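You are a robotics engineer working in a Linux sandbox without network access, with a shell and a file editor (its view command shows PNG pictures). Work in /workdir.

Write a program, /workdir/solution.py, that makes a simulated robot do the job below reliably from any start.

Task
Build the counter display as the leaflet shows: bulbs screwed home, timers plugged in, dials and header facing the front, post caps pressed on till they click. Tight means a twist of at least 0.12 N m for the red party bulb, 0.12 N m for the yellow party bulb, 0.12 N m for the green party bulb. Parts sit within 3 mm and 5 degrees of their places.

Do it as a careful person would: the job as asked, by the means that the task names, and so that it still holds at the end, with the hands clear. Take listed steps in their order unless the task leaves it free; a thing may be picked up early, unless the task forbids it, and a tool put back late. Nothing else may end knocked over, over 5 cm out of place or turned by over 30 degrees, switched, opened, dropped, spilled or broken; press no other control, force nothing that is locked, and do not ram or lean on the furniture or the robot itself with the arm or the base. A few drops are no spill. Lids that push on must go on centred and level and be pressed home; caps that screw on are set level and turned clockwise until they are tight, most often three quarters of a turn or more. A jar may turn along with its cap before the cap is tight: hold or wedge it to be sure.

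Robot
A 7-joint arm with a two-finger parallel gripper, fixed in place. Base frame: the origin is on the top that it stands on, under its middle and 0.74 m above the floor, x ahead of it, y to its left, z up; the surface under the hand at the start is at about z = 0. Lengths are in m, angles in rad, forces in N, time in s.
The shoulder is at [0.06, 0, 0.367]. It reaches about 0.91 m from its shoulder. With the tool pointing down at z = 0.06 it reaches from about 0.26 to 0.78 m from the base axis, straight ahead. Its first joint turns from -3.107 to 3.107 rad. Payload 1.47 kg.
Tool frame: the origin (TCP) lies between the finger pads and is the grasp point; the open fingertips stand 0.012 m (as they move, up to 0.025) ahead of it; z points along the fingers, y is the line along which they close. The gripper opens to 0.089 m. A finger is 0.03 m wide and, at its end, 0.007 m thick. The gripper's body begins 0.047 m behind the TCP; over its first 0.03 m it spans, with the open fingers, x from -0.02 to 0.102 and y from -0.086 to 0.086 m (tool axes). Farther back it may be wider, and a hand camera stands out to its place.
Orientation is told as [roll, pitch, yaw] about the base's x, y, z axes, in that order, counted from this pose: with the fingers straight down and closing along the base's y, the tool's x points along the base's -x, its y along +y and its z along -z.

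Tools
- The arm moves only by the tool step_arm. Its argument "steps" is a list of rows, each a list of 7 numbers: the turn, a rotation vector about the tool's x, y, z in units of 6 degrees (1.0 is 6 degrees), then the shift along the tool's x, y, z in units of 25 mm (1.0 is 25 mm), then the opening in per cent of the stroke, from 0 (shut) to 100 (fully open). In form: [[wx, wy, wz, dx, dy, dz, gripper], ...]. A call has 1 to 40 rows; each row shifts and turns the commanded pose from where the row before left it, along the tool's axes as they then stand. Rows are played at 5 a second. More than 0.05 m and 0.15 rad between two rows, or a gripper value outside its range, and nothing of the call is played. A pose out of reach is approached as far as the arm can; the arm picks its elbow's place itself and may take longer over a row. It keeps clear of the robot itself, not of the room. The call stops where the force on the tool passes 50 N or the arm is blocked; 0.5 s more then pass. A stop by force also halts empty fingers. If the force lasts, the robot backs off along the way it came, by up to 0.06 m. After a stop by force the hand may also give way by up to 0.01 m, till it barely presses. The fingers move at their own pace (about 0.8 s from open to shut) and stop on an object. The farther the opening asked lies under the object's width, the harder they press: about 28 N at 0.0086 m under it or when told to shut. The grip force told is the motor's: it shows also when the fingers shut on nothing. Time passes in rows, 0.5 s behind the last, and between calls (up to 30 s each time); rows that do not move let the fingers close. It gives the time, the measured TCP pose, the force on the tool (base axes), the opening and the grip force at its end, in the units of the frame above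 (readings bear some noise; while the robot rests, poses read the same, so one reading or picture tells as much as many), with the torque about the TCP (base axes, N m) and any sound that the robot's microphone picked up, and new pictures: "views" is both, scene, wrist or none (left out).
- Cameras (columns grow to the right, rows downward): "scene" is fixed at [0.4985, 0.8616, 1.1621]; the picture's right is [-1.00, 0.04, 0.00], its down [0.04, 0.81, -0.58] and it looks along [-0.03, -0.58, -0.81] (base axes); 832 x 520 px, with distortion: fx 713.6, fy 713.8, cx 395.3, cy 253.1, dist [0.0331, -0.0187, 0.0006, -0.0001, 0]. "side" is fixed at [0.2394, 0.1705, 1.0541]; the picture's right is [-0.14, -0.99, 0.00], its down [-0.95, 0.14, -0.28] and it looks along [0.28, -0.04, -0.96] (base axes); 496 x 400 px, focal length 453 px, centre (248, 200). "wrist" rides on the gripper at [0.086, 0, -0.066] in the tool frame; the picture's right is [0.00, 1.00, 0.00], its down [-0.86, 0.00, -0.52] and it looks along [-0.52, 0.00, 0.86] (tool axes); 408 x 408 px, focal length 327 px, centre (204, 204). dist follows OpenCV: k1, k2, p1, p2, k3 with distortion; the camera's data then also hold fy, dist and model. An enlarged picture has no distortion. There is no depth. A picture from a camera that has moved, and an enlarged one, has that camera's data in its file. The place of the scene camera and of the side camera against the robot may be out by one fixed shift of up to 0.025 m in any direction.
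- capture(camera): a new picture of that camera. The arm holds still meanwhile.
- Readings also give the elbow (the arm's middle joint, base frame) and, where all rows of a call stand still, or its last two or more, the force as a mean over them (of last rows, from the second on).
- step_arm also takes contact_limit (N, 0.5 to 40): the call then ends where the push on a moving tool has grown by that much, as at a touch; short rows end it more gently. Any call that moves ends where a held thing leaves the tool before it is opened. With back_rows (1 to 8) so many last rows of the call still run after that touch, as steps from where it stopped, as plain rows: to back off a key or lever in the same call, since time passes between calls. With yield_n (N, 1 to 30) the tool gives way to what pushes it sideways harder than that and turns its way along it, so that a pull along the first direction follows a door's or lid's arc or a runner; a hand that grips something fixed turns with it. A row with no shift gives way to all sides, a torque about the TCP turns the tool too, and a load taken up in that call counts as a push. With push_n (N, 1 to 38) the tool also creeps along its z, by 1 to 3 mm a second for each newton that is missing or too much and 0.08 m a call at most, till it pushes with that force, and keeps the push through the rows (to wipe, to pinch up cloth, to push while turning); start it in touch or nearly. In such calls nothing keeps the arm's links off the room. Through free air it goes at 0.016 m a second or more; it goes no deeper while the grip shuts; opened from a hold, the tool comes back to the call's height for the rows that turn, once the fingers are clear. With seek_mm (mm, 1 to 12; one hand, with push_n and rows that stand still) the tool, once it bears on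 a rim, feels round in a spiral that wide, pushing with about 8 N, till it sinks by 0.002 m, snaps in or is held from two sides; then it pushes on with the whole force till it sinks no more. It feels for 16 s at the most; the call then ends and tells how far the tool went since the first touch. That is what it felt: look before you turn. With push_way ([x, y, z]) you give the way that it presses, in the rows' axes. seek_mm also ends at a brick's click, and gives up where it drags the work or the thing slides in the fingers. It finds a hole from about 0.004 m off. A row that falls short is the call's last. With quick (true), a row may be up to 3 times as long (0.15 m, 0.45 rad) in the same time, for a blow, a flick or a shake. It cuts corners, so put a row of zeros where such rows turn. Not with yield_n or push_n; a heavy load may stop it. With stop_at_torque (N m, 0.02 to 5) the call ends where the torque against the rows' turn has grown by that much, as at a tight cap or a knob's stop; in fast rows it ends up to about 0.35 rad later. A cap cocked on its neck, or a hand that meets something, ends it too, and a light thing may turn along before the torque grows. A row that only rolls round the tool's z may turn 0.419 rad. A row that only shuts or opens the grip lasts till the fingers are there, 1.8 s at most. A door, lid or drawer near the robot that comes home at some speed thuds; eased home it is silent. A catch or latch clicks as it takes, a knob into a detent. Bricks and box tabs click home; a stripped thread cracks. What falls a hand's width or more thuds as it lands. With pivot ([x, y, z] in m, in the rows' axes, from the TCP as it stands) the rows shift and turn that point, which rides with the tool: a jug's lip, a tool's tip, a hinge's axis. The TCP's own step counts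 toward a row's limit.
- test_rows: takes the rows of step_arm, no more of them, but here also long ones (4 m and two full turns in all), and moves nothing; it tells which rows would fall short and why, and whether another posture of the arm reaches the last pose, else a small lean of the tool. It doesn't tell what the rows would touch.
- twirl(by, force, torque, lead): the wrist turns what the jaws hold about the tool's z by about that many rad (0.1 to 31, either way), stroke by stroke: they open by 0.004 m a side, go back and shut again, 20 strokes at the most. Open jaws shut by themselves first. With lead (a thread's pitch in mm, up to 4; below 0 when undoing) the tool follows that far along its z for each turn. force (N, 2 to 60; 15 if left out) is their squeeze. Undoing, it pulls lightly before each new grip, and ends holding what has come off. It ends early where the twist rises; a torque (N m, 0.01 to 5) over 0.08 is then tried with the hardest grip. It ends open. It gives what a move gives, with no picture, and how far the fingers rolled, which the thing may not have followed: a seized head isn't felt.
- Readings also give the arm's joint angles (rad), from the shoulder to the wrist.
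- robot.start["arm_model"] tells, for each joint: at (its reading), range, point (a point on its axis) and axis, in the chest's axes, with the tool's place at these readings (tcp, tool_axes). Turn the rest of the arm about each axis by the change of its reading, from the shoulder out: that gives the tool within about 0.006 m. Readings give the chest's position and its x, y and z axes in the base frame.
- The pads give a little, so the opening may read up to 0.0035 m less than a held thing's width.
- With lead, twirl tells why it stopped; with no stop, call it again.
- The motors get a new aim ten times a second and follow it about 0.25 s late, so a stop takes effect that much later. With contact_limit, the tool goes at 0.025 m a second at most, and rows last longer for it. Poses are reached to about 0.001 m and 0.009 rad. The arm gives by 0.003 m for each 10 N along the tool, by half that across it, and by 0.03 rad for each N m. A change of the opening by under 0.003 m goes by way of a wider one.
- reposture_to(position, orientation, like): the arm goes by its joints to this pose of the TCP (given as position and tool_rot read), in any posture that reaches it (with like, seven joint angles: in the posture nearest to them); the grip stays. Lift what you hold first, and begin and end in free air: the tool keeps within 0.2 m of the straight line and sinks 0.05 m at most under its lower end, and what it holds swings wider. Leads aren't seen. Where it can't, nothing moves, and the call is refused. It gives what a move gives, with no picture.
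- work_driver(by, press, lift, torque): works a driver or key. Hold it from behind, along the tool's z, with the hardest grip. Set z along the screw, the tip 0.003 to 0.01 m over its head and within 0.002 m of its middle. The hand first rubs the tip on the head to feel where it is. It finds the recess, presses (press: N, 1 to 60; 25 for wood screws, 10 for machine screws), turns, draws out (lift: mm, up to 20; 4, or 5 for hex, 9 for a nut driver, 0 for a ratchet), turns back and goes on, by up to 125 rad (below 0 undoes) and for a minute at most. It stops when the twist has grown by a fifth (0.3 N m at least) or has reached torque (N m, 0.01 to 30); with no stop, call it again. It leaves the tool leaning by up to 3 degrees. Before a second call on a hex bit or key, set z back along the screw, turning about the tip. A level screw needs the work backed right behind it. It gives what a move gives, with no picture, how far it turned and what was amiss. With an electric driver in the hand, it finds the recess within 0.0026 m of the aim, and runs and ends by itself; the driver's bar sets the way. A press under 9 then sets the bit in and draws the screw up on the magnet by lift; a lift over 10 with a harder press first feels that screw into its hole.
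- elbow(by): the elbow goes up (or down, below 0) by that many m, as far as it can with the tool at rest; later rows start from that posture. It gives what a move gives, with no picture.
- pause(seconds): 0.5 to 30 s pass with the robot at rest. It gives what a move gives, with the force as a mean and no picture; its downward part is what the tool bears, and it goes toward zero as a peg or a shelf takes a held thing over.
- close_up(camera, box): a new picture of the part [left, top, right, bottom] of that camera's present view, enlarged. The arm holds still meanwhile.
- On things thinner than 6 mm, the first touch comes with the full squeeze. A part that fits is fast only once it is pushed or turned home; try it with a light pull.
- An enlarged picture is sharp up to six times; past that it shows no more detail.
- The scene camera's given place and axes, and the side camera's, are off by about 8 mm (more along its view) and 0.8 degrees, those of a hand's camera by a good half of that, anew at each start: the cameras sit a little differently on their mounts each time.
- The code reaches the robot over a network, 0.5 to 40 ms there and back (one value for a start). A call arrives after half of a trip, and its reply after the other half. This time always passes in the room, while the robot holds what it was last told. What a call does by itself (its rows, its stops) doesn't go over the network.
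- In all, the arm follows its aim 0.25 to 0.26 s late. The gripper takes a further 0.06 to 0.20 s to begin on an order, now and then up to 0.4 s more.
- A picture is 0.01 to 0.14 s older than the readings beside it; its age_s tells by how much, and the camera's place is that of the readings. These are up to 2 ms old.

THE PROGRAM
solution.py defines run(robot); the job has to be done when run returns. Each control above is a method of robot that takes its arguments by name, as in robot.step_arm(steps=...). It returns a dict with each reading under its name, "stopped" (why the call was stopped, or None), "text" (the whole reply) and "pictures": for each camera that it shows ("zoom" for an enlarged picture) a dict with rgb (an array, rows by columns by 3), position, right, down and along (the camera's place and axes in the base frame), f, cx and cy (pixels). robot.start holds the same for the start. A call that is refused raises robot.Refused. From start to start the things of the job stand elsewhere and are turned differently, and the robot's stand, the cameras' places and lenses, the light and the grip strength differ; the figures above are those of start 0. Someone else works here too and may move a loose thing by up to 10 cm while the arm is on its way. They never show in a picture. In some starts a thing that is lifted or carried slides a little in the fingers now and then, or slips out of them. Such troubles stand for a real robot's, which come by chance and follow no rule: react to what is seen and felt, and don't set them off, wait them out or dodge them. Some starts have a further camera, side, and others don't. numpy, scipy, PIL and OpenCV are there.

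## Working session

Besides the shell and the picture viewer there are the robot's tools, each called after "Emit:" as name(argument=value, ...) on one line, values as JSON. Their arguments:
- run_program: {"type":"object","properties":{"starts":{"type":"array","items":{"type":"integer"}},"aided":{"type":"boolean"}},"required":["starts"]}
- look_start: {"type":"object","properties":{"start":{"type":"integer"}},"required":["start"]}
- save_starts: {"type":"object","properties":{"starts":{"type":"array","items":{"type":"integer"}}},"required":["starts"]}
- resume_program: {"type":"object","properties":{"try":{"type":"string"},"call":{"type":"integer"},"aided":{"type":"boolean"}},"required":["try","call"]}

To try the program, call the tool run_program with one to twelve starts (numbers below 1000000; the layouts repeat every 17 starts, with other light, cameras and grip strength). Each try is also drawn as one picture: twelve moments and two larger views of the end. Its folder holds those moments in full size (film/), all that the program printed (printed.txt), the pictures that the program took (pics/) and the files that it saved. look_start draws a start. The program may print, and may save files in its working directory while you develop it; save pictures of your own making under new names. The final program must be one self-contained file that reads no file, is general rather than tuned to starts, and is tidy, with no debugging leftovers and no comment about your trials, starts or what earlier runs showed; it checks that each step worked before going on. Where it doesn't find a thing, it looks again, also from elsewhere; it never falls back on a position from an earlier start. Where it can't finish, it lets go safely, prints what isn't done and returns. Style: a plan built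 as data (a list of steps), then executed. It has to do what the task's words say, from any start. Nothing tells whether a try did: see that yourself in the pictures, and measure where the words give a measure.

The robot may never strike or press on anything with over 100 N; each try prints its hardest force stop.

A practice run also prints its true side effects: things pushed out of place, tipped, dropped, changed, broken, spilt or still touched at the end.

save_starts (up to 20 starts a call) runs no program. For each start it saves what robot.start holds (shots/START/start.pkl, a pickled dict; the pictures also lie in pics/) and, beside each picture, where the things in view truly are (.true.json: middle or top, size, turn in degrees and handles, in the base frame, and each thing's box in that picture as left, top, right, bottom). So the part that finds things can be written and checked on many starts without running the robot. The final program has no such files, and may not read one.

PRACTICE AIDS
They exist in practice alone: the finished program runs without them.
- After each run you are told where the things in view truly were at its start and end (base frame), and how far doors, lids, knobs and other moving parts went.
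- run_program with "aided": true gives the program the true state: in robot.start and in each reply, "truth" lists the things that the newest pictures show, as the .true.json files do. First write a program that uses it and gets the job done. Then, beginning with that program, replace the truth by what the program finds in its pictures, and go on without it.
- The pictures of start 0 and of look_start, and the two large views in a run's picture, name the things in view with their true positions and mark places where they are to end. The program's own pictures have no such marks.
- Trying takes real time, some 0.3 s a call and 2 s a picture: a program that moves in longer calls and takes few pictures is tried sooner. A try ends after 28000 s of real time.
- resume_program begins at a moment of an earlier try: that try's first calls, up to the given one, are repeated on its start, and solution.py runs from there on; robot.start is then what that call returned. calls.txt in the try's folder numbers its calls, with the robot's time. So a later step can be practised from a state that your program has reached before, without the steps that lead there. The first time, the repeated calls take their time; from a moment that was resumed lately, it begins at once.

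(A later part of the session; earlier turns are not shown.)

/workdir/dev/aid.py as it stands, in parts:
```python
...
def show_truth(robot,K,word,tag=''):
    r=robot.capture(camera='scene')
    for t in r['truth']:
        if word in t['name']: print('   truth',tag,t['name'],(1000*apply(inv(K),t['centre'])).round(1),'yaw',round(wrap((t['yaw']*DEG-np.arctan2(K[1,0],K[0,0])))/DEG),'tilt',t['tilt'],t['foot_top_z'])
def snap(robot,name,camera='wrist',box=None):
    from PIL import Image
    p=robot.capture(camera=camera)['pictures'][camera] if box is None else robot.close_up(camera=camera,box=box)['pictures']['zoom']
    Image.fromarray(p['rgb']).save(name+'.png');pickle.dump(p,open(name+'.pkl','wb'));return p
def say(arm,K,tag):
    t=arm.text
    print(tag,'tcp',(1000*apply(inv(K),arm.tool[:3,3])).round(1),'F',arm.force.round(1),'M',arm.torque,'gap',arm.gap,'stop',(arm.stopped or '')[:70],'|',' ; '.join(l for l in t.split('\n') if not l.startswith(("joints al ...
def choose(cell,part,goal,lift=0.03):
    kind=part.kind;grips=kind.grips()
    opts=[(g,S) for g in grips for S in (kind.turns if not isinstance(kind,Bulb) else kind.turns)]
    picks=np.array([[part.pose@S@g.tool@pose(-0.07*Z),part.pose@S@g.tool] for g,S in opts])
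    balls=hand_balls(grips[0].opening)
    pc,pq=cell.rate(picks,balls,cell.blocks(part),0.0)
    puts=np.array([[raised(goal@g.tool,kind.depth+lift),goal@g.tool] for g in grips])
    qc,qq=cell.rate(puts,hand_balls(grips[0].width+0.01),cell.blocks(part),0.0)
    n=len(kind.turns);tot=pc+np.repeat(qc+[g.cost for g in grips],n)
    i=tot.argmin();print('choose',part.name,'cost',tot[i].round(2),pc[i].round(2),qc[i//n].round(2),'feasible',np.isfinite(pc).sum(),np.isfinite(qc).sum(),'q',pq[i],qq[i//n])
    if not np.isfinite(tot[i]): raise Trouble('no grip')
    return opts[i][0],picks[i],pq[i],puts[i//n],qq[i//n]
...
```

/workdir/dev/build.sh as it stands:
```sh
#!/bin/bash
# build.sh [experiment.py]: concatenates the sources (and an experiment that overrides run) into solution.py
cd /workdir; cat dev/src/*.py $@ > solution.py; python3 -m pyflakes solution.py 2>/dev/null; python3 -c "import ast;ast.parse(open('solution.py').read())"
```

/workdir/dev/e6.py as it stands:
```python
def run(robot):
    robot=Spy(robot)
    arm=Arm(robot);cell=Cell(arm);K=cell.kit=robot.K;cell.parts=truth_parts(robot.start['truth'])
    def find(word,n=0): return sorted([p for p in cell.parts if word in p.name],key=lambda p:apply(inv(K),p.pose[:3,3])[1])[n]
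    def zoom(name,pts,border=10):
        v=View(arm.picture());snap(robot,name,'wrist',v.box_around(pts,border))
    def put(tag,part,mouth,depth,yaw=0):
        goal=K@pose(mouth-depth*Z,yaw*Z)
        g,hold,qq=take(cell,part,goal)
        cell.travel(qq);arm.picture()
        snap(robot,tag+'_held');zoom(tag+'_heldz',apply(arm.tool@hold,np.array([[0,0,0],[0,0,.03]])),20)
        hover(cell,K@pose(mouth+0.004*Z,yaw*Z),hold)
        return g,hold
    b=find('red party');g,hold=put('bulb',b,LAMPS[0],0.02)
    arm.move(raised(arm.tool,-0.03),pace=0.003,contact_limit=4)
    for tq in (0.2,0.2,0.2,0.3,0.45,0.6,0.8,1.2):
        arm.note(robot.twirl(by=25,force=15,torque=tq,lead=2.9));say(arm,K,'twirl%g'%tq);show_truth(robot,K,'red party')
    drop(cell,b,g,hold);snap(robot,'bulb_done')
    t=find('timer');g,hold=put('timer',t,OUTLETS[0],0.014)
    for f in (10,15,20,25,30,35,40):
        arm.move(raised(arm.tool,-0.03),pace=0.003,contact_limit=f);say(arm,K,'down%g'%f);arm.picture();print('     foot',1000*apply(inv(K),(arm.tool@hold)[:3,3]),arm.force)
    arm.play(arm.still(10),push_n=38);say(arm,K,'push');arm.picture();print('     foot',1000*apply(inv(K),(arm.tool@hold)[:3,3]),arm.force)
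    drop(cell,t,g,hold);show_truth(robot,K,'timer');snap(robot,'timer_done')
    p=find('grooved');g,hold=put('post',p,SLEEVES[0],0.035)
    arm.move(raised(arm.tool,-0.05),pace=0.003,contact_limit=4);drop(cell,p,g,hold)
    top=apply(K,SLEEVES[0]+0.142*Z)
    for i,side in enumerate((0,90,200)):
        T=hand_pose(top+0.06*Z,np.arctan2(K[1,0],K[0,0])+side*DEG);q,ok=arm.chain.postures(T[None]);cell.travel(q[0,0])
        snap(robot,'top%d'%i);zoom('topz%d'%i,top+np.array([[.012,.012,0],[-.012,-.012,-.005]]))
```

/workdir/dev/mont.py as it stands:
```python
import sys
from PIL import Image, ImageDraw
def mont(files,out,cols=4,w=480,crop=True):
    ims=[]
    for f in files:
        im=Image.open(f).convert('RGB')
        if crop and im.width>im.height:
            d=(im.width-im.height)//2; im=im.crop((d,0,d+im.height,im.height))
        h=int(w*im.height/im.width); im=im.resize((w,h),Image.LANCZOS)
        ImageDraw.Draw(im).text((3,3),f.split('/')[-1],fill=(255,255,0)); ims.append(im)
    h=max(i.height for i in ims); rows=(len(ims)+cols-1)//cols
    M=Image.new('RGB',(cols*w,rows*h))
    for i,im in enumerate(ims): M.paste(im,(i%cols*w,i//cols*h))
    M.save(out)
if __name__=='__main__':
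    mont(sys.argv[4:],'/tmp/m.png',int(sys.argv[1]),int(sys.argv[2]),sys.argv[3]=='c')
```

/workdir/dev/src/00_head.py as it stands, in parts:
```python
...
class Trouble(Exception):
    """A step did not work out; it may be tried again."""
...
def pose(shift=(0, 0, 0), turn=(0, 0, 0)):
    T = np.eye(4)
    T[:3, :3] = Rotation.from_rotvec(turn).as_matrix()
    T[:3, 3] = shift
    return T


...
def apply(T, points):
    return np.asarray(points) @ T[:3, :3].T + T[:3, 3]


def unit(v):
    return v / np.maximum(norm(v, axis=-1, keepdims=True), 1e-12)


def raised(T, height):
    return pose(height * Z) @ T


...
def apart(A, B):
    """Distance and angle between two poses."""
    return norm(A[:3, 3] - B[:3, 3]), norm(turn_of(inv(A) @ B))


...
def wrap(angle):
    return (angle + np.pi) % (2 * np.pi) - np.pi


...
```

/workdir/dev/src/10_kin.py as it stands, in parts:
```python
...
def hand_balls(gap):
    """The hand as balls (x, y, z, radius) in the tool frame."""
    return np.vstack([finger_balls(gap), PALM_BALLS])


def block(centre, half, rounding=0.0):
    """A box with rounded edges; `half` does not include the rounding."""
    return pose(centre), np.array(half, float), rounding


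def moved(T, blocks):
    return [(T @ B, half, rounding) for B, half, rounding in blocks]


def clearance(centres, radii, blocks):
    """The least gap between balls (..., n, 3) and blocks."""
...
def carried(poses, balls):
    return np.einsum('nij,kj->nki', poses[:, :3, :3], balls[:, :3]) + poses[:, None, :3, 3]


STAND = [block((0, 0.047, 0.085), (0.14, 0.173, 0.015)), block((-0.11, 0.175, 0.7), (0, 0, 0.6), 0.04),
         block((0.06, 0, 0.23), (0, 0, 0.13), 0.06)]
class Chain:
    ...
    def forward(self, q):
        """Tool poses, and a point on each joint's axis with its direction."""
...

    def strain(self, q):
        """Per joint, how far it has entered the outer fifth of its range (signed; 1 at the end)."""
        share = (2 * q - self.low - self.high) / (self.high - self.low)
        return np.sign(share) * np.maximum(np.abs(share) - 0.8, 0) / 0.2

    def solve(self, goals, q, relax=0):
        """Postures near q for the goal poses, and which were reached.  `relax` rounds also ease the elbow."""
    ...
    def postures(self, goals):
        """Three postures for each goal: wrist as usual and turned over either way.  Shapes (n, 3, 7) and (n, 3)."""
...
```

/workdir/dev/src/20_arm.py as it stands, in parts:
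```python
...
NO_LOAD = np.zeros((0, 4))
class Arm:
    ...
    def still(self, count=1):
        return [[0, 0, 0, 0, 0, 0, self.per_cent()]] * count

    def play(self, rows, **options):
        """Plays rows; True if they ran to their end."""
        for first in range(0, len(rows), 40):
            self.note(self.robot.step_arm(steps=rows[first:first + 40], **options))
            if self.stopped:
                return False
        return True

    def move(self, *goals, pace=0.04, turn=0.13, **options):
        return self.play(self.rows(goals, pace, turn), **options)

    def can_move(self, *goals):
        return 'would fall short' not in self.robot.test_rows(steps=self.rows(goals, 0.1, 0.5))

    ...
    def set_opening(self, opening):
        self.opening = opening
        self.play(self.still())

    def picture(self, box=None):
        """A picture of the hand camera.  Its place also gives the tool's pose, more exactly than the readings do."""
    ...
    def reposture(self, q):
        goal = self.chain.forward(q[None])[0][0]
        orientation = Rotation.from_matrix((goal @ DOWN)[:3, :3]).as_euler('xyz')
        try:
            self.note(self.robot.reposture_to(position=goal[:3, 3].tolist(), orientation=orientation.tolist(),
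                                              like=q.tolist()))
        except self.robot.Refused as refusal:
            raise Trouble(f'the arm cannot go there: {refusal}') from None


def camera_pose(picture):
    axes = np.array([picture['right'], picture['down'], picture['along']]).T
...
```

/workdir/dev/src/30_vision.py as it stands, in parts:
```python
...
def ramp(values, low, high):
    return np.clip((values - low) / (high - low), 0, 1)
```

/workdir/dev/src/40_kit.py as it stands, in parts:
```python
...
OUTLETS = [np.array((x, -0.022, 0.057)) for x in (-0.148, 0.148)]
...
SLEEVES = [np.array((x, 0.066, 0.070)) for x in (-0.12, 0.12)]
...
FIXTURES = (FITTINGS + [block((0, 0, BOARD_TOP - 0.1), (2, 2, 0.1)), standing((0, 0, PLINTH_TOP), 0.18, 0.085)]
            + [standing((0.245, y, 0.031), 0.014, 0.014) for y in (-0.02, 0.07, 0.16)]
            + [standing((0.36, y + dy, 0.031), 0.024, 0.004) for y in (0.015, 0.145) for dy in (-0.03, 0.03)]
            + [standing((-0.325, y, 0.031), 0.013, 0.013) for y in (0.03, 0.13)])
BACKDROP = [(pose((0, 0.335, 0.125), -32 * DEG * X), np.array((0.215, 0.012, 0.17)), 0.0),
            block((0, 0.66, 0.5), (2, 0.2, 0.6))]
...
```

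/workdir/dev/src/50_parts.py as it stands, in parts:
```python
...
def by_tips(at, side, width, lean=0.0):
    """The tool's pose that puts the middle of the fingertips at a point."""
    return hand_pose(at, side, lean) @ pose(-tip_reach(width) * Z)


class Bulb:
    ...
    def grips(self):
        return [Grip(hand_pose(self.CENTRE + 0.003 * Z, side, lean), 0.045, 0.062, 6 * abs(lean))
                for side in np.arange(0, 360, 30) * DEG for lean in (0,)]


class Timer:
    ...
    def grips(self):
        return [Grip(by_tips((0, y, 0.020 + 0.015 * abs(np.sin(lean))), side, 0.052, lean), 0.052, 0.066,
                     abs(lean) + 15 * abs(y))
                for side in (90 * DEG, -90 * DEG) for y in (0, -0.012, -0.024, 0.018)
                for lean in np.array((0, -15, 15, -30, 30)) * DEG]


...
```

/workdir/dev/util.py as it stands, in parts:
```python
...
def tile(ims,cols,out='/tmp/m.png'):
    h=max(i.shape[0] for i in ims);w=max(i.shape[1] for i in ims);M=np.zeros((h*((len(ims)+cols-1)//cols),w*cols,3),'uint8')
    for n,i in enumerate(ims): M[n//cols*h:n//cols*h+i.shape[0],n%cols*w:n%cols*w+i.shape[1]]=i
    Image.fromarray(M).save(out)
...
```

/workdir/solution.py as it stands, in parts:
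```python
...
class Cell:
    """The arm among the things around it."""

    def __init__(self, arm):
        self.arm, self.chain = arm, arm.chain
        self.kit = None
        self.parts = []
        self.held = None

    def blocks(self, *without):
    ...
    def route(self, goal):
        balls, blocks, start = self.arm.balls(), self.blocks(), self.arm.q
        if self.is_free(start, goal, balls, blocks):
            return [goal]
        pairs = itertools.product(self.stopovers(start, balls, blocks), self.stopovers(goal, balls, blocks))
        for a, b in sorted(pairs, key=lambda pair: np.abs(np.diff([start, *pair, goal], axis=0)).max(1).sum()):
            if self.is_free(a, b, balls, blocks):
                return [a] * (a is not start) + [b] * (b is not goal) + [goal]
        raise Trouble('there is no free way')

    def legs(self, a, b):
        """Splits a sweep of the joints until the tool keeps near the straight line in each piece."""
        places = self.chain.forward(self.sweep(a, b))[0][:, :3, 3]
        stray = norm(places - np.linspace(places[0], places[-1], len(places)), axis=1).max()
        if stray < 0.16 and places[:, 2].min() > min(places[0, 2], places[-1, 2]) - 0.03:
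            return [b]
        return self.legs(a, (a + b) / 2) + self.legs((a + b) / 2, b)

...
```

```bash
cd /workdir && head -14 runs/012_start13/printed.txt | cut -c1-250; python3 - <<'E'
p='dev/src/10_kin.py';s=open(p).read()
a=s.index("    def strain(self, q):")
s=s[:a]+'''    def solve(self, goals, q=None):
        """Postures for the goal poses with the elbow up, or else near the given ones; and which were reached.

        The elbow may be folded a little past its end: in a straight move the arm makes up for that by swinging it out.
        """
        fresh = q is None
        if fresh:
            q = np.tile((0, 0, 0, 2.0, 0, 1.1, 0), (len(goals), 1))
            wrists = goals[:, :3, 3] - 0.27 * goals[:, :3, 2] - self.shoulder
            q[:, 0] = np.arctan2(wrists[:, 1], wrists[:, 0])
            across = self.forward(q)[0][:, :3, :3].transpose(0, 2, 1) @ goals[:, :3, 0, None]
            q[:, 6] = np.arctan2(across[:, 1, 0], across[:, 0, 0])
        q = np.array(q, float)
        for step in range(30):
            easing = fresh and step < 15
            T, points, axes = self.forward(q)
            turn = Rotation.from_matrix(goals[:, :3, :3] @ T[:, :3, :3].transpose(0, 2, 1)).as_rotvec()
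            error = np.hstack([goals[:, :3, 3] - T[:, :3, 3], 0.3 * turn])
            reached = norm(error, axis=1) < 1e-4
            if reached.all() and not easing:
                break
            J = np.concatenate([np.cross(axes, T[:, None, :3, 3] - points), 0.3 * axes], axis=2).transpose(0, 2, 1)
            wish = -easing * q * (0, 0, 0.3, 0, 0.1, 0, 0)
            rest = np.linalg.solve(J @ J.transpose(0, 2, 1) + 1e-4 * np.eye(6), error[..., None] - J @ wish[..., None])
            change = wish + (J.transpose(0, 2, 1) @ rest)[..., 0]
            q += change / np.maximum(np.abs(change).max(1, keepdims=True) / 0.4, 1)
            q[:, :6] = np.clip(q[:, :6], self.low[:6], self.high[:6] + (0, 0, 0, 0.06, 0, 0))
            if easing:
                q[:, 6] = wrap(q[:, 6])
        return q, reached & (np.abs(q[:, 6]) < self.high[6]) & (np.abs(q[:, 4]) < 1.9)

    def body(self, q, balls):
        """Centres and radii of the balls that stand for the forearm and for what the tool carries."""
        T, points, axes = self.forward(q)
        forearm = points[:, 5, None] - axes[:, 4, None] * np.arange(0, 0.31, 0.06)[:, None]
        centres = np.concatenate([forearm, points[:, 3, None], carried(T, balls)], axis=1)
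        return centres, np.r_[np.full(7, 0.06), balls[:, 3]]

    def awkwardness(self, q):
        """Grows near the joints' ends, with the elbow or forearm turned out and with the arm stretched straight."""
        wrist = self.forward(q)[1][:, 5]
        span = norm(self.points[3] - self.shoulder) + norm(self.points[5] - self.points[3])
        stretch = np.maximum(norm(wrist - self.shoulder, axis=1) - span + 0.03, 0) / 0.03
        folded = np.maximum(q[:, 3] - self.high[3] + 0.2, 0) / 0.2
        rolled = np.maximum(np.abs(q[:, 6]) - 0.8 * self.high[6], 0) / (0.2 * self.high[6])
        return 2 * stretch ** 2 + folded ** 2 + 2 * rolled ** 2 + 0.2 * q[:, 2] ** 2 + 0.1 * q[:, 4] ** 2


'''
open(p,'w').write(s)
E
cat > dev/src/60_cell.py <<'E'
# ---------------------------------------------------------------- finding postures and ways between them

@dataclass
class Exit:
    """Straight moves that lead from a pose into the open, and the posture there."""
    path: list
    q: np.ndarray
    length: float


class Cell:
    """The arm among the things around it."""

    def __init__(self, arm):
        self.arm, self.chain = arm, arm.chain
        self.kit = None
        self.parts = []
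        self.held = None

    def blocks(self, *without):
        found = STAND + [block((0, 0, -0.1), (2, 2, 0.1))]
        if self.kit is not None:
            found += moved(self.kit, FIXTURES + BACKDROP)
        for part in self.parts:
            if part is not self.held and part not in without and part.pose is not None:
                found += moved(part.pose, part.kind.blocks)
        return found

    def rate(self, paths, balls, blocks, margin=0.0):
        """What each short path of tool poses (n, m, 4, 4) costs; infinite if it is out of reach or not free."""
        costs = np.full(len(paths), np.inf)
        gaps = np.min([room(paths[:, i], balls, blocks) for i in range(paths.shape[1])], axis=0)
        free = np.flatnonzero(gaps > margin)
        if len(free):
            q, reached, cost = None, True, 0
            for i in range(paths.shape[1]):
                q, there = self.chain.solve(paths[free, i], q)
                reached &= there & (clearance(*self.chain.body(q, NO_LOAD), blocks) > 0.02)
                cost = np.maximum(cost, self.chain.awkwardness(q))
            cost += 0.03 * np.abs(q - self.arm.q).sum(1) + 1.5 * ramp(gaps[free], margin + 0.008, margin)
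            costs[free] = np.where(reached, cost, np.inf)
        return costs

    def exits(self, T, q, balls, blocks):
        """Ways up from a pose, and from there in or out, that end in a posture fit to sweep the joints from."""
        outward = unit((T[:3, 3] - self.chain.shoulder) * (1, 1, 0))
        least = min(room(T[None], balls, blocks)[0] - 0.002, 0.008)
        found = []
        for first in (Z, -T[:3, 2]):
            for up, out in itertools.product((0, 0.05, 0.1, 0.17, 0.25), (0, 0.06, -0.06, 0.14, -0.14, -0.28)):
                above = pose(up * first) @ T
                path = [above] * bool(up) + [pose(out * outward) @ above] * bool(out)
                if room(along([T] + path), balls, blocks).min() > least:
                    found.append(Exit(path, q, up + abs(out)))
        corners = np.array([(way.path or [T])[0] for way in found])
        stops, turned = self.chain.solve(corners, np.tile(q, (len(found), 1)))
        stops, reached = self.chain.solve(np.array([(way.path or [T])[-1] for way in found]), stops)
        easy = turned & reached & (stops[:, 3] < self.chain.high[3] - 0.06)
        return [Exit(way.path, stop, way.length) for way, stop, ok in zip(found, stops, easy) if ok]

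    def is_free(self, a, b, balls, blocks):
        """Whether a sweep of the joints keeps its distance, which at its ends may be less."""
        centres, radii = self.chain.body(sweep(a, b), balls)
        gaps = clearance(centres, radii, blocks)
        ends = [gaps[end] + 0.15 * norm(centres - centres[end], axis=2).max(1) for end in (0, -1)]
        return min(gaps[0], gaps[-1]) > 0.004 and (gaps >= np.minimum(np.minimum(*ends) - 0.002, 0.025)).all()

    def legs(self, a, b):
        """Splits a sweep of the joints until the tool keeps near the straight line in each piece."""
        places = self.chain.forward(sweep(a, b))[0][:, :3, 3]
        stray = norm(places - np.linspace(places[0], places[-1], len(places)), axis=1).max()
        if stray < 0.16 and places[:, 2].min() > min(places[0, 2], places[-1, 2]) - 0.03:
            return [b]
        return self.legs(a, (a + b) / 2) + self.legs((a + b) / 2, b)

    def travel(self, goal):
        """Brings the tool to a pose: straight into the open, a sweep of the joints, and straight in again."""
        arm, balls, blocks = self.arm, self.arm.balls(), self.blocks()
        q, reached = self.chain.solve(goal[None])
        entries = self.exits(goal, q[0], balls, blocks) if reached[0] else []
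        for _ in range(3):
            pairs = sorted(itertools.product(self.exits(arm.tool, arm.q, balls, blocks), entries),
                           key=lambda pair: sum(way.length + 0.1 * bool(way.path) for way in pair))
            out, entry = next(((out, entry) for out, entry in pairs[:600]
                               if self.is_free(out.q, entry.q, balls, blocks)), (None, None))
            if out is None:
                break
            if out.path:
                arm.glide(*out.path)
                if not self.is_free(arm.q, entry.q, balls, blocks):
                    continue
            for leg in self.legs(arm.q, entry.q):
                arm.reposture(leg)
            if entry.path:
                arm.glide(*entry.path[-2::-1], goal)
            return
        raise Trouble('there is no free way')


def room(poses, balls, blocks):
    return clearance(carried(poses, balls), balls[:, 3], blocks)


def along(corners):
    """Poses at short intervals on straight moves that keep the tool's orientation."""
    places = [np.linspace(a[:3, 3], b[:3, 3], int(apart(a, b)[0] / 0.012) + 2) for a, b in zip(corners, corners[1:])]
    places = np.vstack([corners[0][:3, 3]] + places)
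    poses = np.tile(corners[0], (len(places), 1, 1))
    poses[:, :3, 3] = places
    return poses


def sweep(a, b):
    return np.linspace(a, b, int(np.abs(b - a).max() / 0.04) + 6)


E
python3 - <<'E'
p='/workdir/dev/src/20_arm.py';s=open(p).read()
s=s.replace('''    def can_move(''','''    def glide(self, *goals, pace=0.03):
        """A move through free air."""
        if not self.move(*goals, pace=pace):
            raise Trouble(f'the arm was stopped on its way: {self.stopped}')

    def can_move(''')
s=s.replace('''            raise Trouble(f'the arm cannot go there: {refusal}') from None
''','''            raise Trouble(f'the arm cannot go there: {refusal}') from None
        if self.stopped:
            raise Trouble(f'the arm was stopped on its way: {self.stopped}')
''')
open(p,'w').write(s)
p='/workdir/dev/aid.py';s=open(p).read()
s=s.replace("pc,pq=cell.rate(picks,balls,cell.blocks(part),0.0)","pc=cell.rate(picks,balls,cell.blocks(part),0.0);pq=picks[:,0]").replace("qc,qq=cell.rate(puts,hand_balls(grips[0].width+0.01),cell.blocks(part),0.0)","qc=cell.rate(puts,hand_balls(grips[0].width+0.01),cell.blocks(part),0.0);qq=puts[:,0]").replace(",'q',pq[i],qq[i//n])",")")
open(p,'w').write(s)
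p='/workdir/dev/e6.py';s=open(p).read()
s=s.replace("for tq in (0.2,0.2,0.2,0.3,0.45,0.6,0.8,1.2):","for tq in (0.3,0.3):").replace("q,ok=arm.chain.postures(T[None]);cell.travel(q[0,0])","cell.travel(T)")
open(p,'w').write(s)
E
bash dev/build.sh dev/aid.py dev/e6.py
```

```text
choose red party bulb cost 0.1 0.06 0.04 feasible 144 12 q [ 0.21  0.11  0.    2.56  0.    0.48 -2.4 ] [ 1.1   0.21 -0.    2.35  0.    0.58 -2.05]
gripped tcp [239.1 180.6  68.8] F [ 0.  -0.1 -0.1] M [-0.04 -0.01  0.  ] gap 0.044 stop  | 
lifted tcp [237.2 179.7 117.7] F [0.6 0.8 0.5] M [-0.01 -0.03  0.02] gap 0.044 stop  | 
   hover err [ 0.88 -1.09  1.15]
  ~stopped 20 twirl the twist at the wrist rose to the torque asked for
twirl0.2 tcp [-72.2   5.2 104.7] F [ 0.   0.  -0.1] M [ 0.01 -0.02 -0.04] gap 0.0653 stop the twist at the wrist rose to the torque asked for | fingers rolled: 18.483 ; strokes: 8 ; stopped: the twist at the wrist rose to the torque asked for
   truth  red party bulb [-72.   5.  83.] yaw 36 tilt 0 [0.043, 0.122]
  ~stopped 22 twirl the twist at the wrist rose to the torque asked for
twirl0.2 tcp [-72.3   5.4 105.1] F [0.2 0.  0.1] M [0.02 0.02 0.01] gap 0.0641 stop the twist at the wrist rose to the torque asked for | fingers rolled: 0.017 ; strokes: 2 ; stopped: the twist at the wrist rose to the torque asked for
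   truth  red party bulb [-72.   5.  83.] yaw 33 tilt 0 [0.043, 0.122]
  ~stopped 24 twirl the twist at the wrist rose to the torque asked for
twirl0.2 tcp [-72.6   5.5 105.3] F [ 0.  -0.   0.3] M [ 0.   -0.03 -0.01] gap 0.0635 stop the twist at the wrist rose to the torque asked for | fingers rolled: 0.035 ; strokes: 2 ; stopped: the twist at the wrist rose to the torque asked for
   truth  red party bulb [-72.   5.  83.] yaw 32 tilt 0 [0.043, 0.122]
  ~stopped 26 twirl the twist at the wrist rose to the torque asked for
```

Emit:
run_program(starts=[9], aided=true)

```text
start 9: the program crashed; ended at 158 s after 67 calls; force stops 0; side effects: none; picture: runs/013_start9/film.png
truly, at the start (base frame, m): grooved post middle [0.694, 0.289, 0.098], turned -135.0 degrees; grooved post middle [0.764, 0.218, 0.098], turned -135.0 degrees; header board middle [0.786, 0.296, 0.074], turned -45.0 degrees; red price ticket middle [0.697, 0.172, 0.027], turned -135.0 degrees; yellow price ticket middle [0.747, 0.123, 0.027], turned -135.0 degrees; green price ticket middle [0.648, 0.222, 0.027], turned -135.0 degrees; post cap middle [0.63, 0.331, 0.018], turned -135.0 degrees; post cap middle [0.598, 0.274, 0.018], turned -139.0 degrees; red party bulb middle [0.383, -0.206, 0.048], turned -135.0 degrees; yellow party bulb middle [0.255, -0.079, 0.048], turned -135.0 degrees; green party bulb middle [0.319, -0.142, 0.048], turned -135.0 degrees; dial timer middle [0.199, -0.185, 0.04], turned -135.0 degrees; dial timer middle [0.291, -0.277, 0.04], turned -135.0 degrees; display leaflet middle [0.683, -0.16, 0.133], turned -135.0 degrees; display kit board middle [0.492, 0.031, 0.019], turned -135.0 degrees; display plinth middle [0.443, 0.081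, 0.04], turned -135.0 degrees
truly, at the end (base frame, m): grooved post middle [0.694, 0.289, 0.098], turned -135.0 degrees; grooved post middle [0.765, 0.218, 0.098], turned -135.0 degrees; header board middle [0.786, 0.296, 0.074], turned -45.0 degrees; red price ticket middle [0.697, 0.172, 0.027], turned -135.0 degrees; yellow price ticket middle [0.747, 0.123, 0.027], turned -135.0 degrees; green price ticket middle [0.648, 0.222, 0.027], turned -135.0 degrees; post cap middle [0.63, 0.332, 0.018], turned -135.0 degrees; post cap middle [0.598, 0.274, 0.018], turned -139.0 degrees; red party bulb middle [0.519, 0.136, 0.083], turned -76.0 degrees; yellow party bulb middle [0.255, -0.078, 0.048], turned -135.0 degrees; green party bulb middle [0.319, -0.142, 0.048], turned -135.0 degrees; dial timer middle [0.557, 0.209, 0.07], turned -137.0 degrees; dial timer middle [0.291, -0.276, 0.04], turned -135.0 degrees; display plinth middle [0.463, 0.09, 0.04], turned -137.0 degrees; display kit board middle [0.492, 0.031, 0.019], turned -135.0 degrees; shipping label middle [0.819, 0.475, 0.075], turned -135.0 degrees
 as was aske | 
     foot [-149.32  -22.12   38.49] [-1.3  0.4  0.7]
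down40 tcp [-148.9  -39.7   82.7] F [-3.2  0.1  1.3] M [0.1  0.11 0.09] gap 0.0522 stop stopped in row 7: the force on the tool changed by as much as was aske | 
     foot [-149.28  -22.06   38.47] [-3.2  0.1  1.3]
push tcp [-149.2  -40.2   82.4] F [-15.3  -9.1  33.8] M [-0.34  0.19 -0.06] gap 0.0522 stop  | 
     foot [-149.57  -21.68   38.34] [-15.32  -9.08  33.79]
  ~moved 61 step_arm t=150 dial timer [-149.  -23.   68.] -> [-149.  -22.   68.] yaw -136.0 -135.0 tilt 0 tcp [-149.  -40.   82.]
   truth  dial timer [-149.4  -21.8   68. ] yaw 0 tilt 0 [0.04, 0.096]
   truth  dial timer [359.7 145.   40. ] yaw 0 tilt 0 [0.012, 0.068]
choose grooved post cost 0.37 0.08 0.08 feasible 12 20
  ~moved 66 step_arm t=156 red party bulb [-72.   5.  83.] -> [-62.   5. 111.] yaw -75.0 -74.0 tilt 7 tcp [-142.  -30.  154.]
  ~moved 66 step_arm t=156 display plinth [-0.  0. 40.] -> [ 5. -1. 60.] yaw -135.0 -135.0 tilt 7 tcp [-142.  -30.  154.]
  ~stopped 67 reposture_to the held thing left the tool; the commanded pose is now the measured one
  ~moved 67 reposture_to t=158 red party bulb [-62.   5. 111.] -> [-93.  15.  83.] yaw -74.0 -76.0 tilt 0 tcp [-195.  -14.  186.]
  ~moved 67 reposture_to t=158 dial timer [-142.  -23.  108.] -> [-171.  -10.   70.] yaw -135.0 -137.0 tilt 8 tcp [-195.  -14.  186.]
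  ~moved 67 reposture_to t=158 display plinth [ 5. -1. 60.] -> [-21.   8.  40.] yaw -135.0 -137.0 tilt 0 tcp [-195.  -14.  186.]
Traceback (most recent call last):
  File "solution.py", line 987, in run
    p=find('grooved');g,hold=put('post',p,SLEEVES[0],0.035)
                             ~~~^^^^^^^^^^^^^^^^^^^^^^^^^^^
  File "solution.py", line 972, in put
    g,hold,qq=take(cell,part,goal)
              ~~~~^^^^^^^^^^^^^^^^
  File "solution.py", line 915, in take
    arm.set_opening(g.opening);cell.travel(pq);arm.picture()
                               ~~~~~~~~~~~^^^^
  File "solution.py", line 853, in travel
    arm.reposture(leg)
    ~~~~~~~~~~~~~^^^^^
  File "solution.py", line 316, in reposture
    raise Trouble(f'the arm was stopped on its way: {self.stopped}')
<run_path>.Trouble: the arm was stopped on its way: the held thing left the tool; the commanded pose is now the measured one
```

```bash
cd /workdir; cut -c1-200 runs/013_start9/printed.txt | head -32; R=runs/013_start9; python3 dev/mont.py 4 408 n $R/bulb_held.png $R/bulb_heldz.png $R/timer_held.png $R/timer_done.png
```

```text
choose red party bulb cost 0.21 0.1 0.12 feasible 144 11
gripped tcp [244.6 160.1  67.7] F [-0.2  0.2  0.4] M [-0.01  0.02  0.04] gap 0.0439 stop  | 
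lifted tcp [245.4 159.7 118.4] F [ 0.7 -0.9 -0.2] M [-0.01  0.02 -0.04] gap 0.0439 stop  | 
   hover err [ 0.87 -0.45  0.1 ]
twirl0.3 tcp [-72.1   5.3 103.2] F [-0.1 -0.   0. ] M [ 0.    0.   -0.01] gap 0.0643 stop  | fingers rolled: 17.104 ; strokes: 6
   truth  red party bulb [-71.6   5.   83. ] yaw 159 tilt 0 [0.044, 0.123]
  ~stopped 22 twirl the twist at the wrist rose to the torque asked for
twirl0.3 tcp [-72.    4.5 103.6] F [-0.2 -0.1 -0.1] M [ 0.01 -0.05  0.  ] gap 0.0647 stop the twist at the wrist rose to the torque asked for | fingers rolled: 1.518 ; strokes: 3 ; stopped: the twist 
   truth  red party bulb [-71.6   5.   83. ] yaw 60 tilt 0 [0.043, 0.122]
choose dial timer cost 0.82 0.13 0.07 feasible 8 34
gripped tcp [360.2  -1.9  56.6] F [-0.  -0.1  0.1] M [ 0.04 -0.02  0.02] gap 0.0522 stop  | 
lifted tcp [360.3  -2.3 106.6] F [ 0.2 -0.3 -1.1] M [ 0.04  0.03 -0.01] gap 0.0522 stop  | 
   hover err [-0.16 -0.13 -0.16]
down10 tcp [-148.2  -39.    92.7] F [ 0.7 -1.3 -5.5] M [0.06 0.09 0.03] gap 0.0522 stop stopped in row 6: the force on the tool changed by as much as was aske | 
     foot [-148.57  -21.47   48.41] [ 0.7 -1.3 -5.5]
down15 tcp [-148.8  -39.    87.5] F [-0.4 -1.4 -1.7] M [-0.01 -0.01  0.05] gap 0.0522 stop stopped in row 6: the force on the tool changed by as much as was aske | 
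     foot [-149.04  -21.3    43.52] [-0.4 -1.4 -1.7]
down20 tcp [-148.6  -39.6   86.3] F [ 0.7 -0.2 -2.3] M [ 0.08 -0.02  0.06] gap 0.0522 stop stopped in row 5: the force on the tool changed by as much as was aske | 
     foot [-149.14  -21.74   42.13] [ 0.7 -0.2 -2.3]
down25 tcp [-148.8  -40.    85.1] F [ 0.4 -1.5 -0.9] M [0.07 0.09 0.06] gap 0.0522 stop stopped in row 5: the force on the tool changed by as much as was aske | 
     foot [-149.23  -22.06   40.93] [ 0.4 -1.5 -0.9]
down30 tcp [-148.8  -39.8   82.7] F [-1.7  0.1  1.8] M [-0.02  0.26  0.03] gap 0.0522 stop stopped in row 6: the force on the tool changed by as much as was aske | 
     foot [-149.31  -22.25   38.41] [-1.7  0.1  1.8]
down35 tcp [-148.8  -39.8   82.7] F [-1.3  0.4  0.7] M [0.14 0.08 0.12] gap 0.0522 stop stopped in row 6: the force on the tool changed by as much as was aske | 
     foot [-149.32  -22.12   38.49] [-1.3  0.4  0.7]
down40 tcp [-148.9  -39.7   82.7] F [-3.2  0.1  1.3] M [0.1  0.11 0.09] gap 0.0522 stop stopped in row 7: the force on the tool changed by as much as was aske | 
     foot [-149.28  -22.06   38.47] [-3.2  0.1  1.3]
push tcp [-149.2  -40.2   82.4] F [-15.3  -9.1  33.8] M [-0.34  0.19 -0.06] gap 0.0522 stop  | 
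     foot [-149.57  -21.68   38.34] [-15.32  -9.08  33.79]
  ~moved 61 step_arm t=150 dial timer [-149.  -23.   68.] -> [-149.  -22.   68.] yaw -136.0 -135.0 tilt 0 tcp [-149.  -40.   82.]
   truth  dial timer [-149.4  -21.8   68. ] yaw 0 tilt 0 [0.04, 0.096]
   truth  dial timer [359.7 145.   40. ] yaw 0 tilt 0 [0.012, 0.068]
```

View /tmp/m.png

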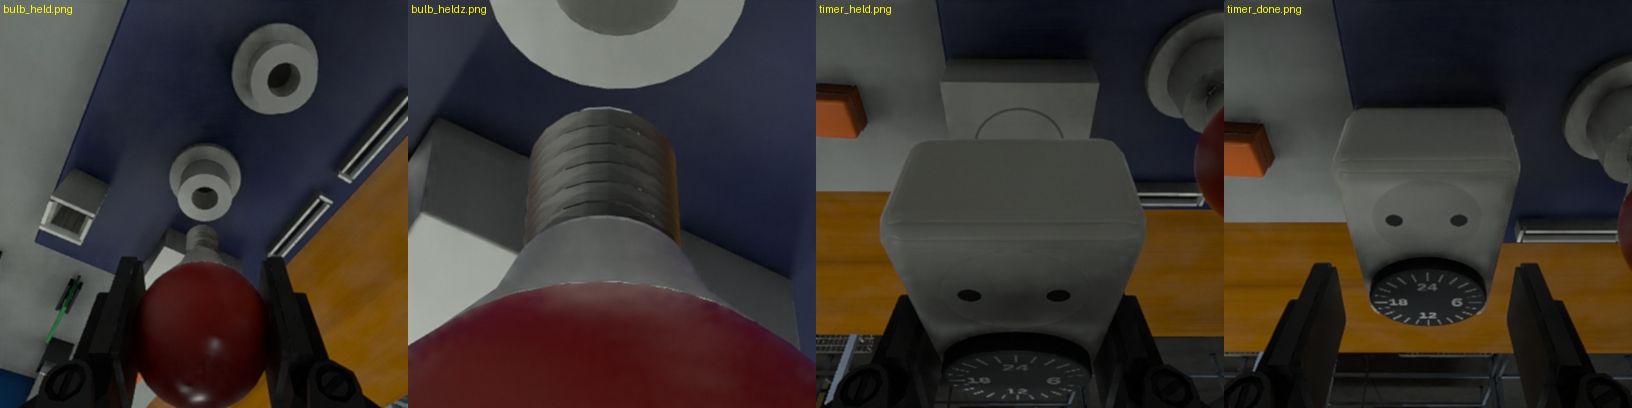

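```bash
cd /workdir && python3 - <<'E'
p='/workdir/dev/e6.py';s=open(p).read()
a=s.index("    b=find('red party')");b=s.index("    t=find('timer')")
s=s[:a]+s[b:]
s=s.replace("for f in (10,15,20,25,30,35,40):","for f in (20,38,38):")
s=s.replace("    arm.play(arm.still(10),push_n=38);say(arm,K,'push');arm.picture();print('     foot',1000*apply(inv(K),(arm.tool@hold)[:3,3]),arm.force)\n","")
s=s.replace("snap(robot,'timer_done')\n","""snap(robot,'timer_done')
    arm.move(raised(arm.tool,0.05));arm.set_opening(0.0)
    cell.travel(by_tips(apply(K,OUTLETS[0]+(0,0.010,0.06)),-2.36,0.0))
    for f in (5,40,40):
        arm.move(raised(arm.tool,-0.04),pace=0.003,contact_limit=f);say(arm,K,'press%g'%f);show_truth(robot,K,'timer')
    arm.move(raised(arm.tool,0.08))
""")
s=s.replace("    top=apply(K,SLEEVES[0]+0.142*Z)\n","    top=apply(K,SLEEVES[0]+0.142*Z);arm.set_opening(0.06)\n")
open(p,'w').write(s)
p='/workdir/dev/src/50_parts.py';s=open(p).read()
s=s.replace("0.020 + 0.015 *","0.026 + 0.015 *")
open(p,'w').write(s)
E
bash dev/build.sh dev/aid.py dev/e6.py
```

```text
(no output)
```

Emit:
run_program(starts=[9], aided=true)

```text
start 9: the program ran to its end; ended at 88 s after 74 calls; force stops 0; side effects: none; picture: runs/014_start9/film.png
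truly, at the start (base frame, m): grooved post middle [0.694, 0.289, 0.098], turned -135.0 degrees; grooved post middle [0.764, 0.218, 0.098], turned -135.0 degrees; header board middle [0.786, 0.296, 0.074], turned -45.0 degrees; red price ticket middle [0.697, 0.172, 0.027], turned -135.0 degrees; yellow price ticket middle [0.747, 0.123, 0.027], turned -135.0 degrees; green price ticket middle [0.648, 0.222, 0.027], turned -135.0 degrees; post cap middle [0.63, 0.331, 0.018], turned -135.0 degrees; post cap middle [0.598, 0.274, 0.018], turned -139.0 degrees; red party bulb middle [0.383, -0.206, 0.048], turned -135.0 degrees; yellow party bulb middle [0.255, -0.079, 0.048], turned -135.0 degrees; green party bulb middle [0.319, -0.142, 0.048], turned -135.0 degrees; dial timer middle [0.199, -0.185, 0.04], turned -135.0 degrees; dial timer middle [0.291, -0.277, 0.04], turned -135.0 degrees; display leaflet middle [0.683, -0.16, 0.133], turned -135.0 degrees; display kit board middle [0.492, 0.031, 0.019], turned -135.0 degrees; display plinth middle [0.443, 0.081, 0.04], turned -135.0 degrees
truly, at the end (base frame, m): grooved post middle [0.573, 0.12, 0.124], turned -135.0 degrees; grooved post middle [0.765, 0.218, 0.098], turned -135.0 degrees; header board middle [0.786, 0.296, 0.074], turned -45.0 degrees; red price ticket middle [0.697, 0.172, 0.027], turned -135.0 degrees; yellow price ticket middle [0.747, 0.123, 0.027], turned -135.0 degrees; green price ticket middle [0.648, 0.222, 0.027], turned -135.0 degrees; post cap middle [0.63, 0.332, 0.018], turned -135.0 degrees; post cap middle [0.598, 0.274, 0.018], turned -139.0 degrees; red party bulb middle [0.383, -0.206, 0.048], turned -135.0 degrees; yellow party bulb middle [0.255, -0.079, 0.048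], turned -135.0 degrees; green party bulb middle [0.319, -0.142, 0.048], turned -135.0 degrees; dial timer middle [0.531, 0.202, 0.066], turned -135.0 degrees; dial timer middle [0.291, -0.277, 0.04], turned -135.0 degrees; display plinth middle [0.442, 0.081, 0.04], turned -135.0 degrees; display kit board middle [0.492, 0.031, 0.019], turned -135.0 degrees; display leaflet middle [0.683, -0.16, 0.133], turned -135.0 degrees
choose dial timer cost 0.59 0.16 0.17 feasible 8 40
gripped tcp [360.1  21.1  63.3] F [-0.1  0.1  0.5] M [-0.02  0.01 -0.03] gap 0.052 stop  | 
lifted tcp [361.   21.6 113.7] F [-0.7  0.6 -1.8] M [ 0.03 -0.04  0.  ] gap 0.052 stop  | 
   hover err [0.5  0.21 0.12]
down20 tcp [-148.6  -15.9   93.3] F [0.  0.4 0.2] M [ 0.01 -0.03 -0.03] gap 0.052 stop stopped in row 10: the force on the tool changed by as much as was ask | 
     foot [-149.04  -21.29   42.61] [0.  0.4 0.2]
  ~heard 22 step_arm snap
  ~slide 22 step_arm dial timer [-1.7 -0.2 -5. ] tilt 0
down38 tcp [-148.   -16.9   83.6] F [ 2.   0.  -5.2] M [-0.09  0.01 -0.01] gap 0.052 stop stopped in row 9: the force on the tool changed by as much as was aske | heard: snap
     foot [-148.63  -22.54   32.79] [ 2.   0.  -5.2]
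down38 tcp [-148.2  -16.7   82.8] F [-1.9  0.  -0.4] M [ 0.05 -0.1   0.  ] gap 0.052 stop stopped in row 8: the force on the tool changed by as much as was aske | 
     foot [-148.5   -22.63   31.95] [-1.9  0.  -0.4]
   truth  dial timer [-148.   -23.3   66. ] yaw 0 tilt 0 [0.038, 0.094]
   truth  dial timer [360.4 145.7  40. ] yaw 0 tilt 0 [0.012, 0.068]
press5 tcp [-147.9  -11.7  113.6] F [-0.2 -0.1  0. ] M [0.   0.   0.04] gap 0.0003 stop stopped in row 11: the force on the tool changed by as much as was ask | 
   truth  dial timer [-148.   -23.3   66. ] yaw 0 tilt 0 [0.038, 0.094]
   truth  dial timer [360.4 145.7  40. ] yaw 0 tilt 0 [0.012, 0.068]
press40 tcp [-148.1  -11.7  113.6] F [-0.4  0.   1.7] M [ 0.   -0.01  0.03] gap 0.0003 stop stopped in row 8: the force on the tool changed by as much as was aske | 
   truth  dial timer [-148.   -23.3   66. ] yaw 0 tilt 0 [0.038, 0.094]
   truth  dial timer [360.4 145.7  40. ] yaw 0 tilt 0 [0.012, 0.068]
press40 tcp [-148.3  -11.7  113.6] F [-1.  -0.5  1.6] M [ 0.01 -0.02  0.  ] gap 0.0003 stop stopped in row 7: the force on the tool changed by as much as was aske | 
   truth  dial timer [-148.   -23.3   66. ] yaw 0 tilt 0 [0.038, 0.094]
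   truth  dial timer [360.4 145.7  40. ] yaw 0 tilt 0 [0.012, 0.068]
choose grooved post cost 0.48 0.14 0.14 feasible 12 20
gripped tcp [-325.1   29.8  167.7] F [-0.1 -0.1  0. ] M [ 0.    0.01 -0.03] gap 0.016 stop  | 
lifted tcp [-324.3   30.3  217.9] F [-0.4 -0.2 -0.4] M [ 0.03  0.   -0.04] gap 0.016 stop  | 
   hover err [-0.53  0.45  0.32]
```

```bash
cd /workdir; R=runs/014_start9; python3 dev/mont.py 4 408 n $R/post_held.png $R/post_heldz.png $R/top0.png $R/topz0.png $R/top1.png $R/topz1.png $R/top2.png $R/topz2.png
```

```text
(no output)
```

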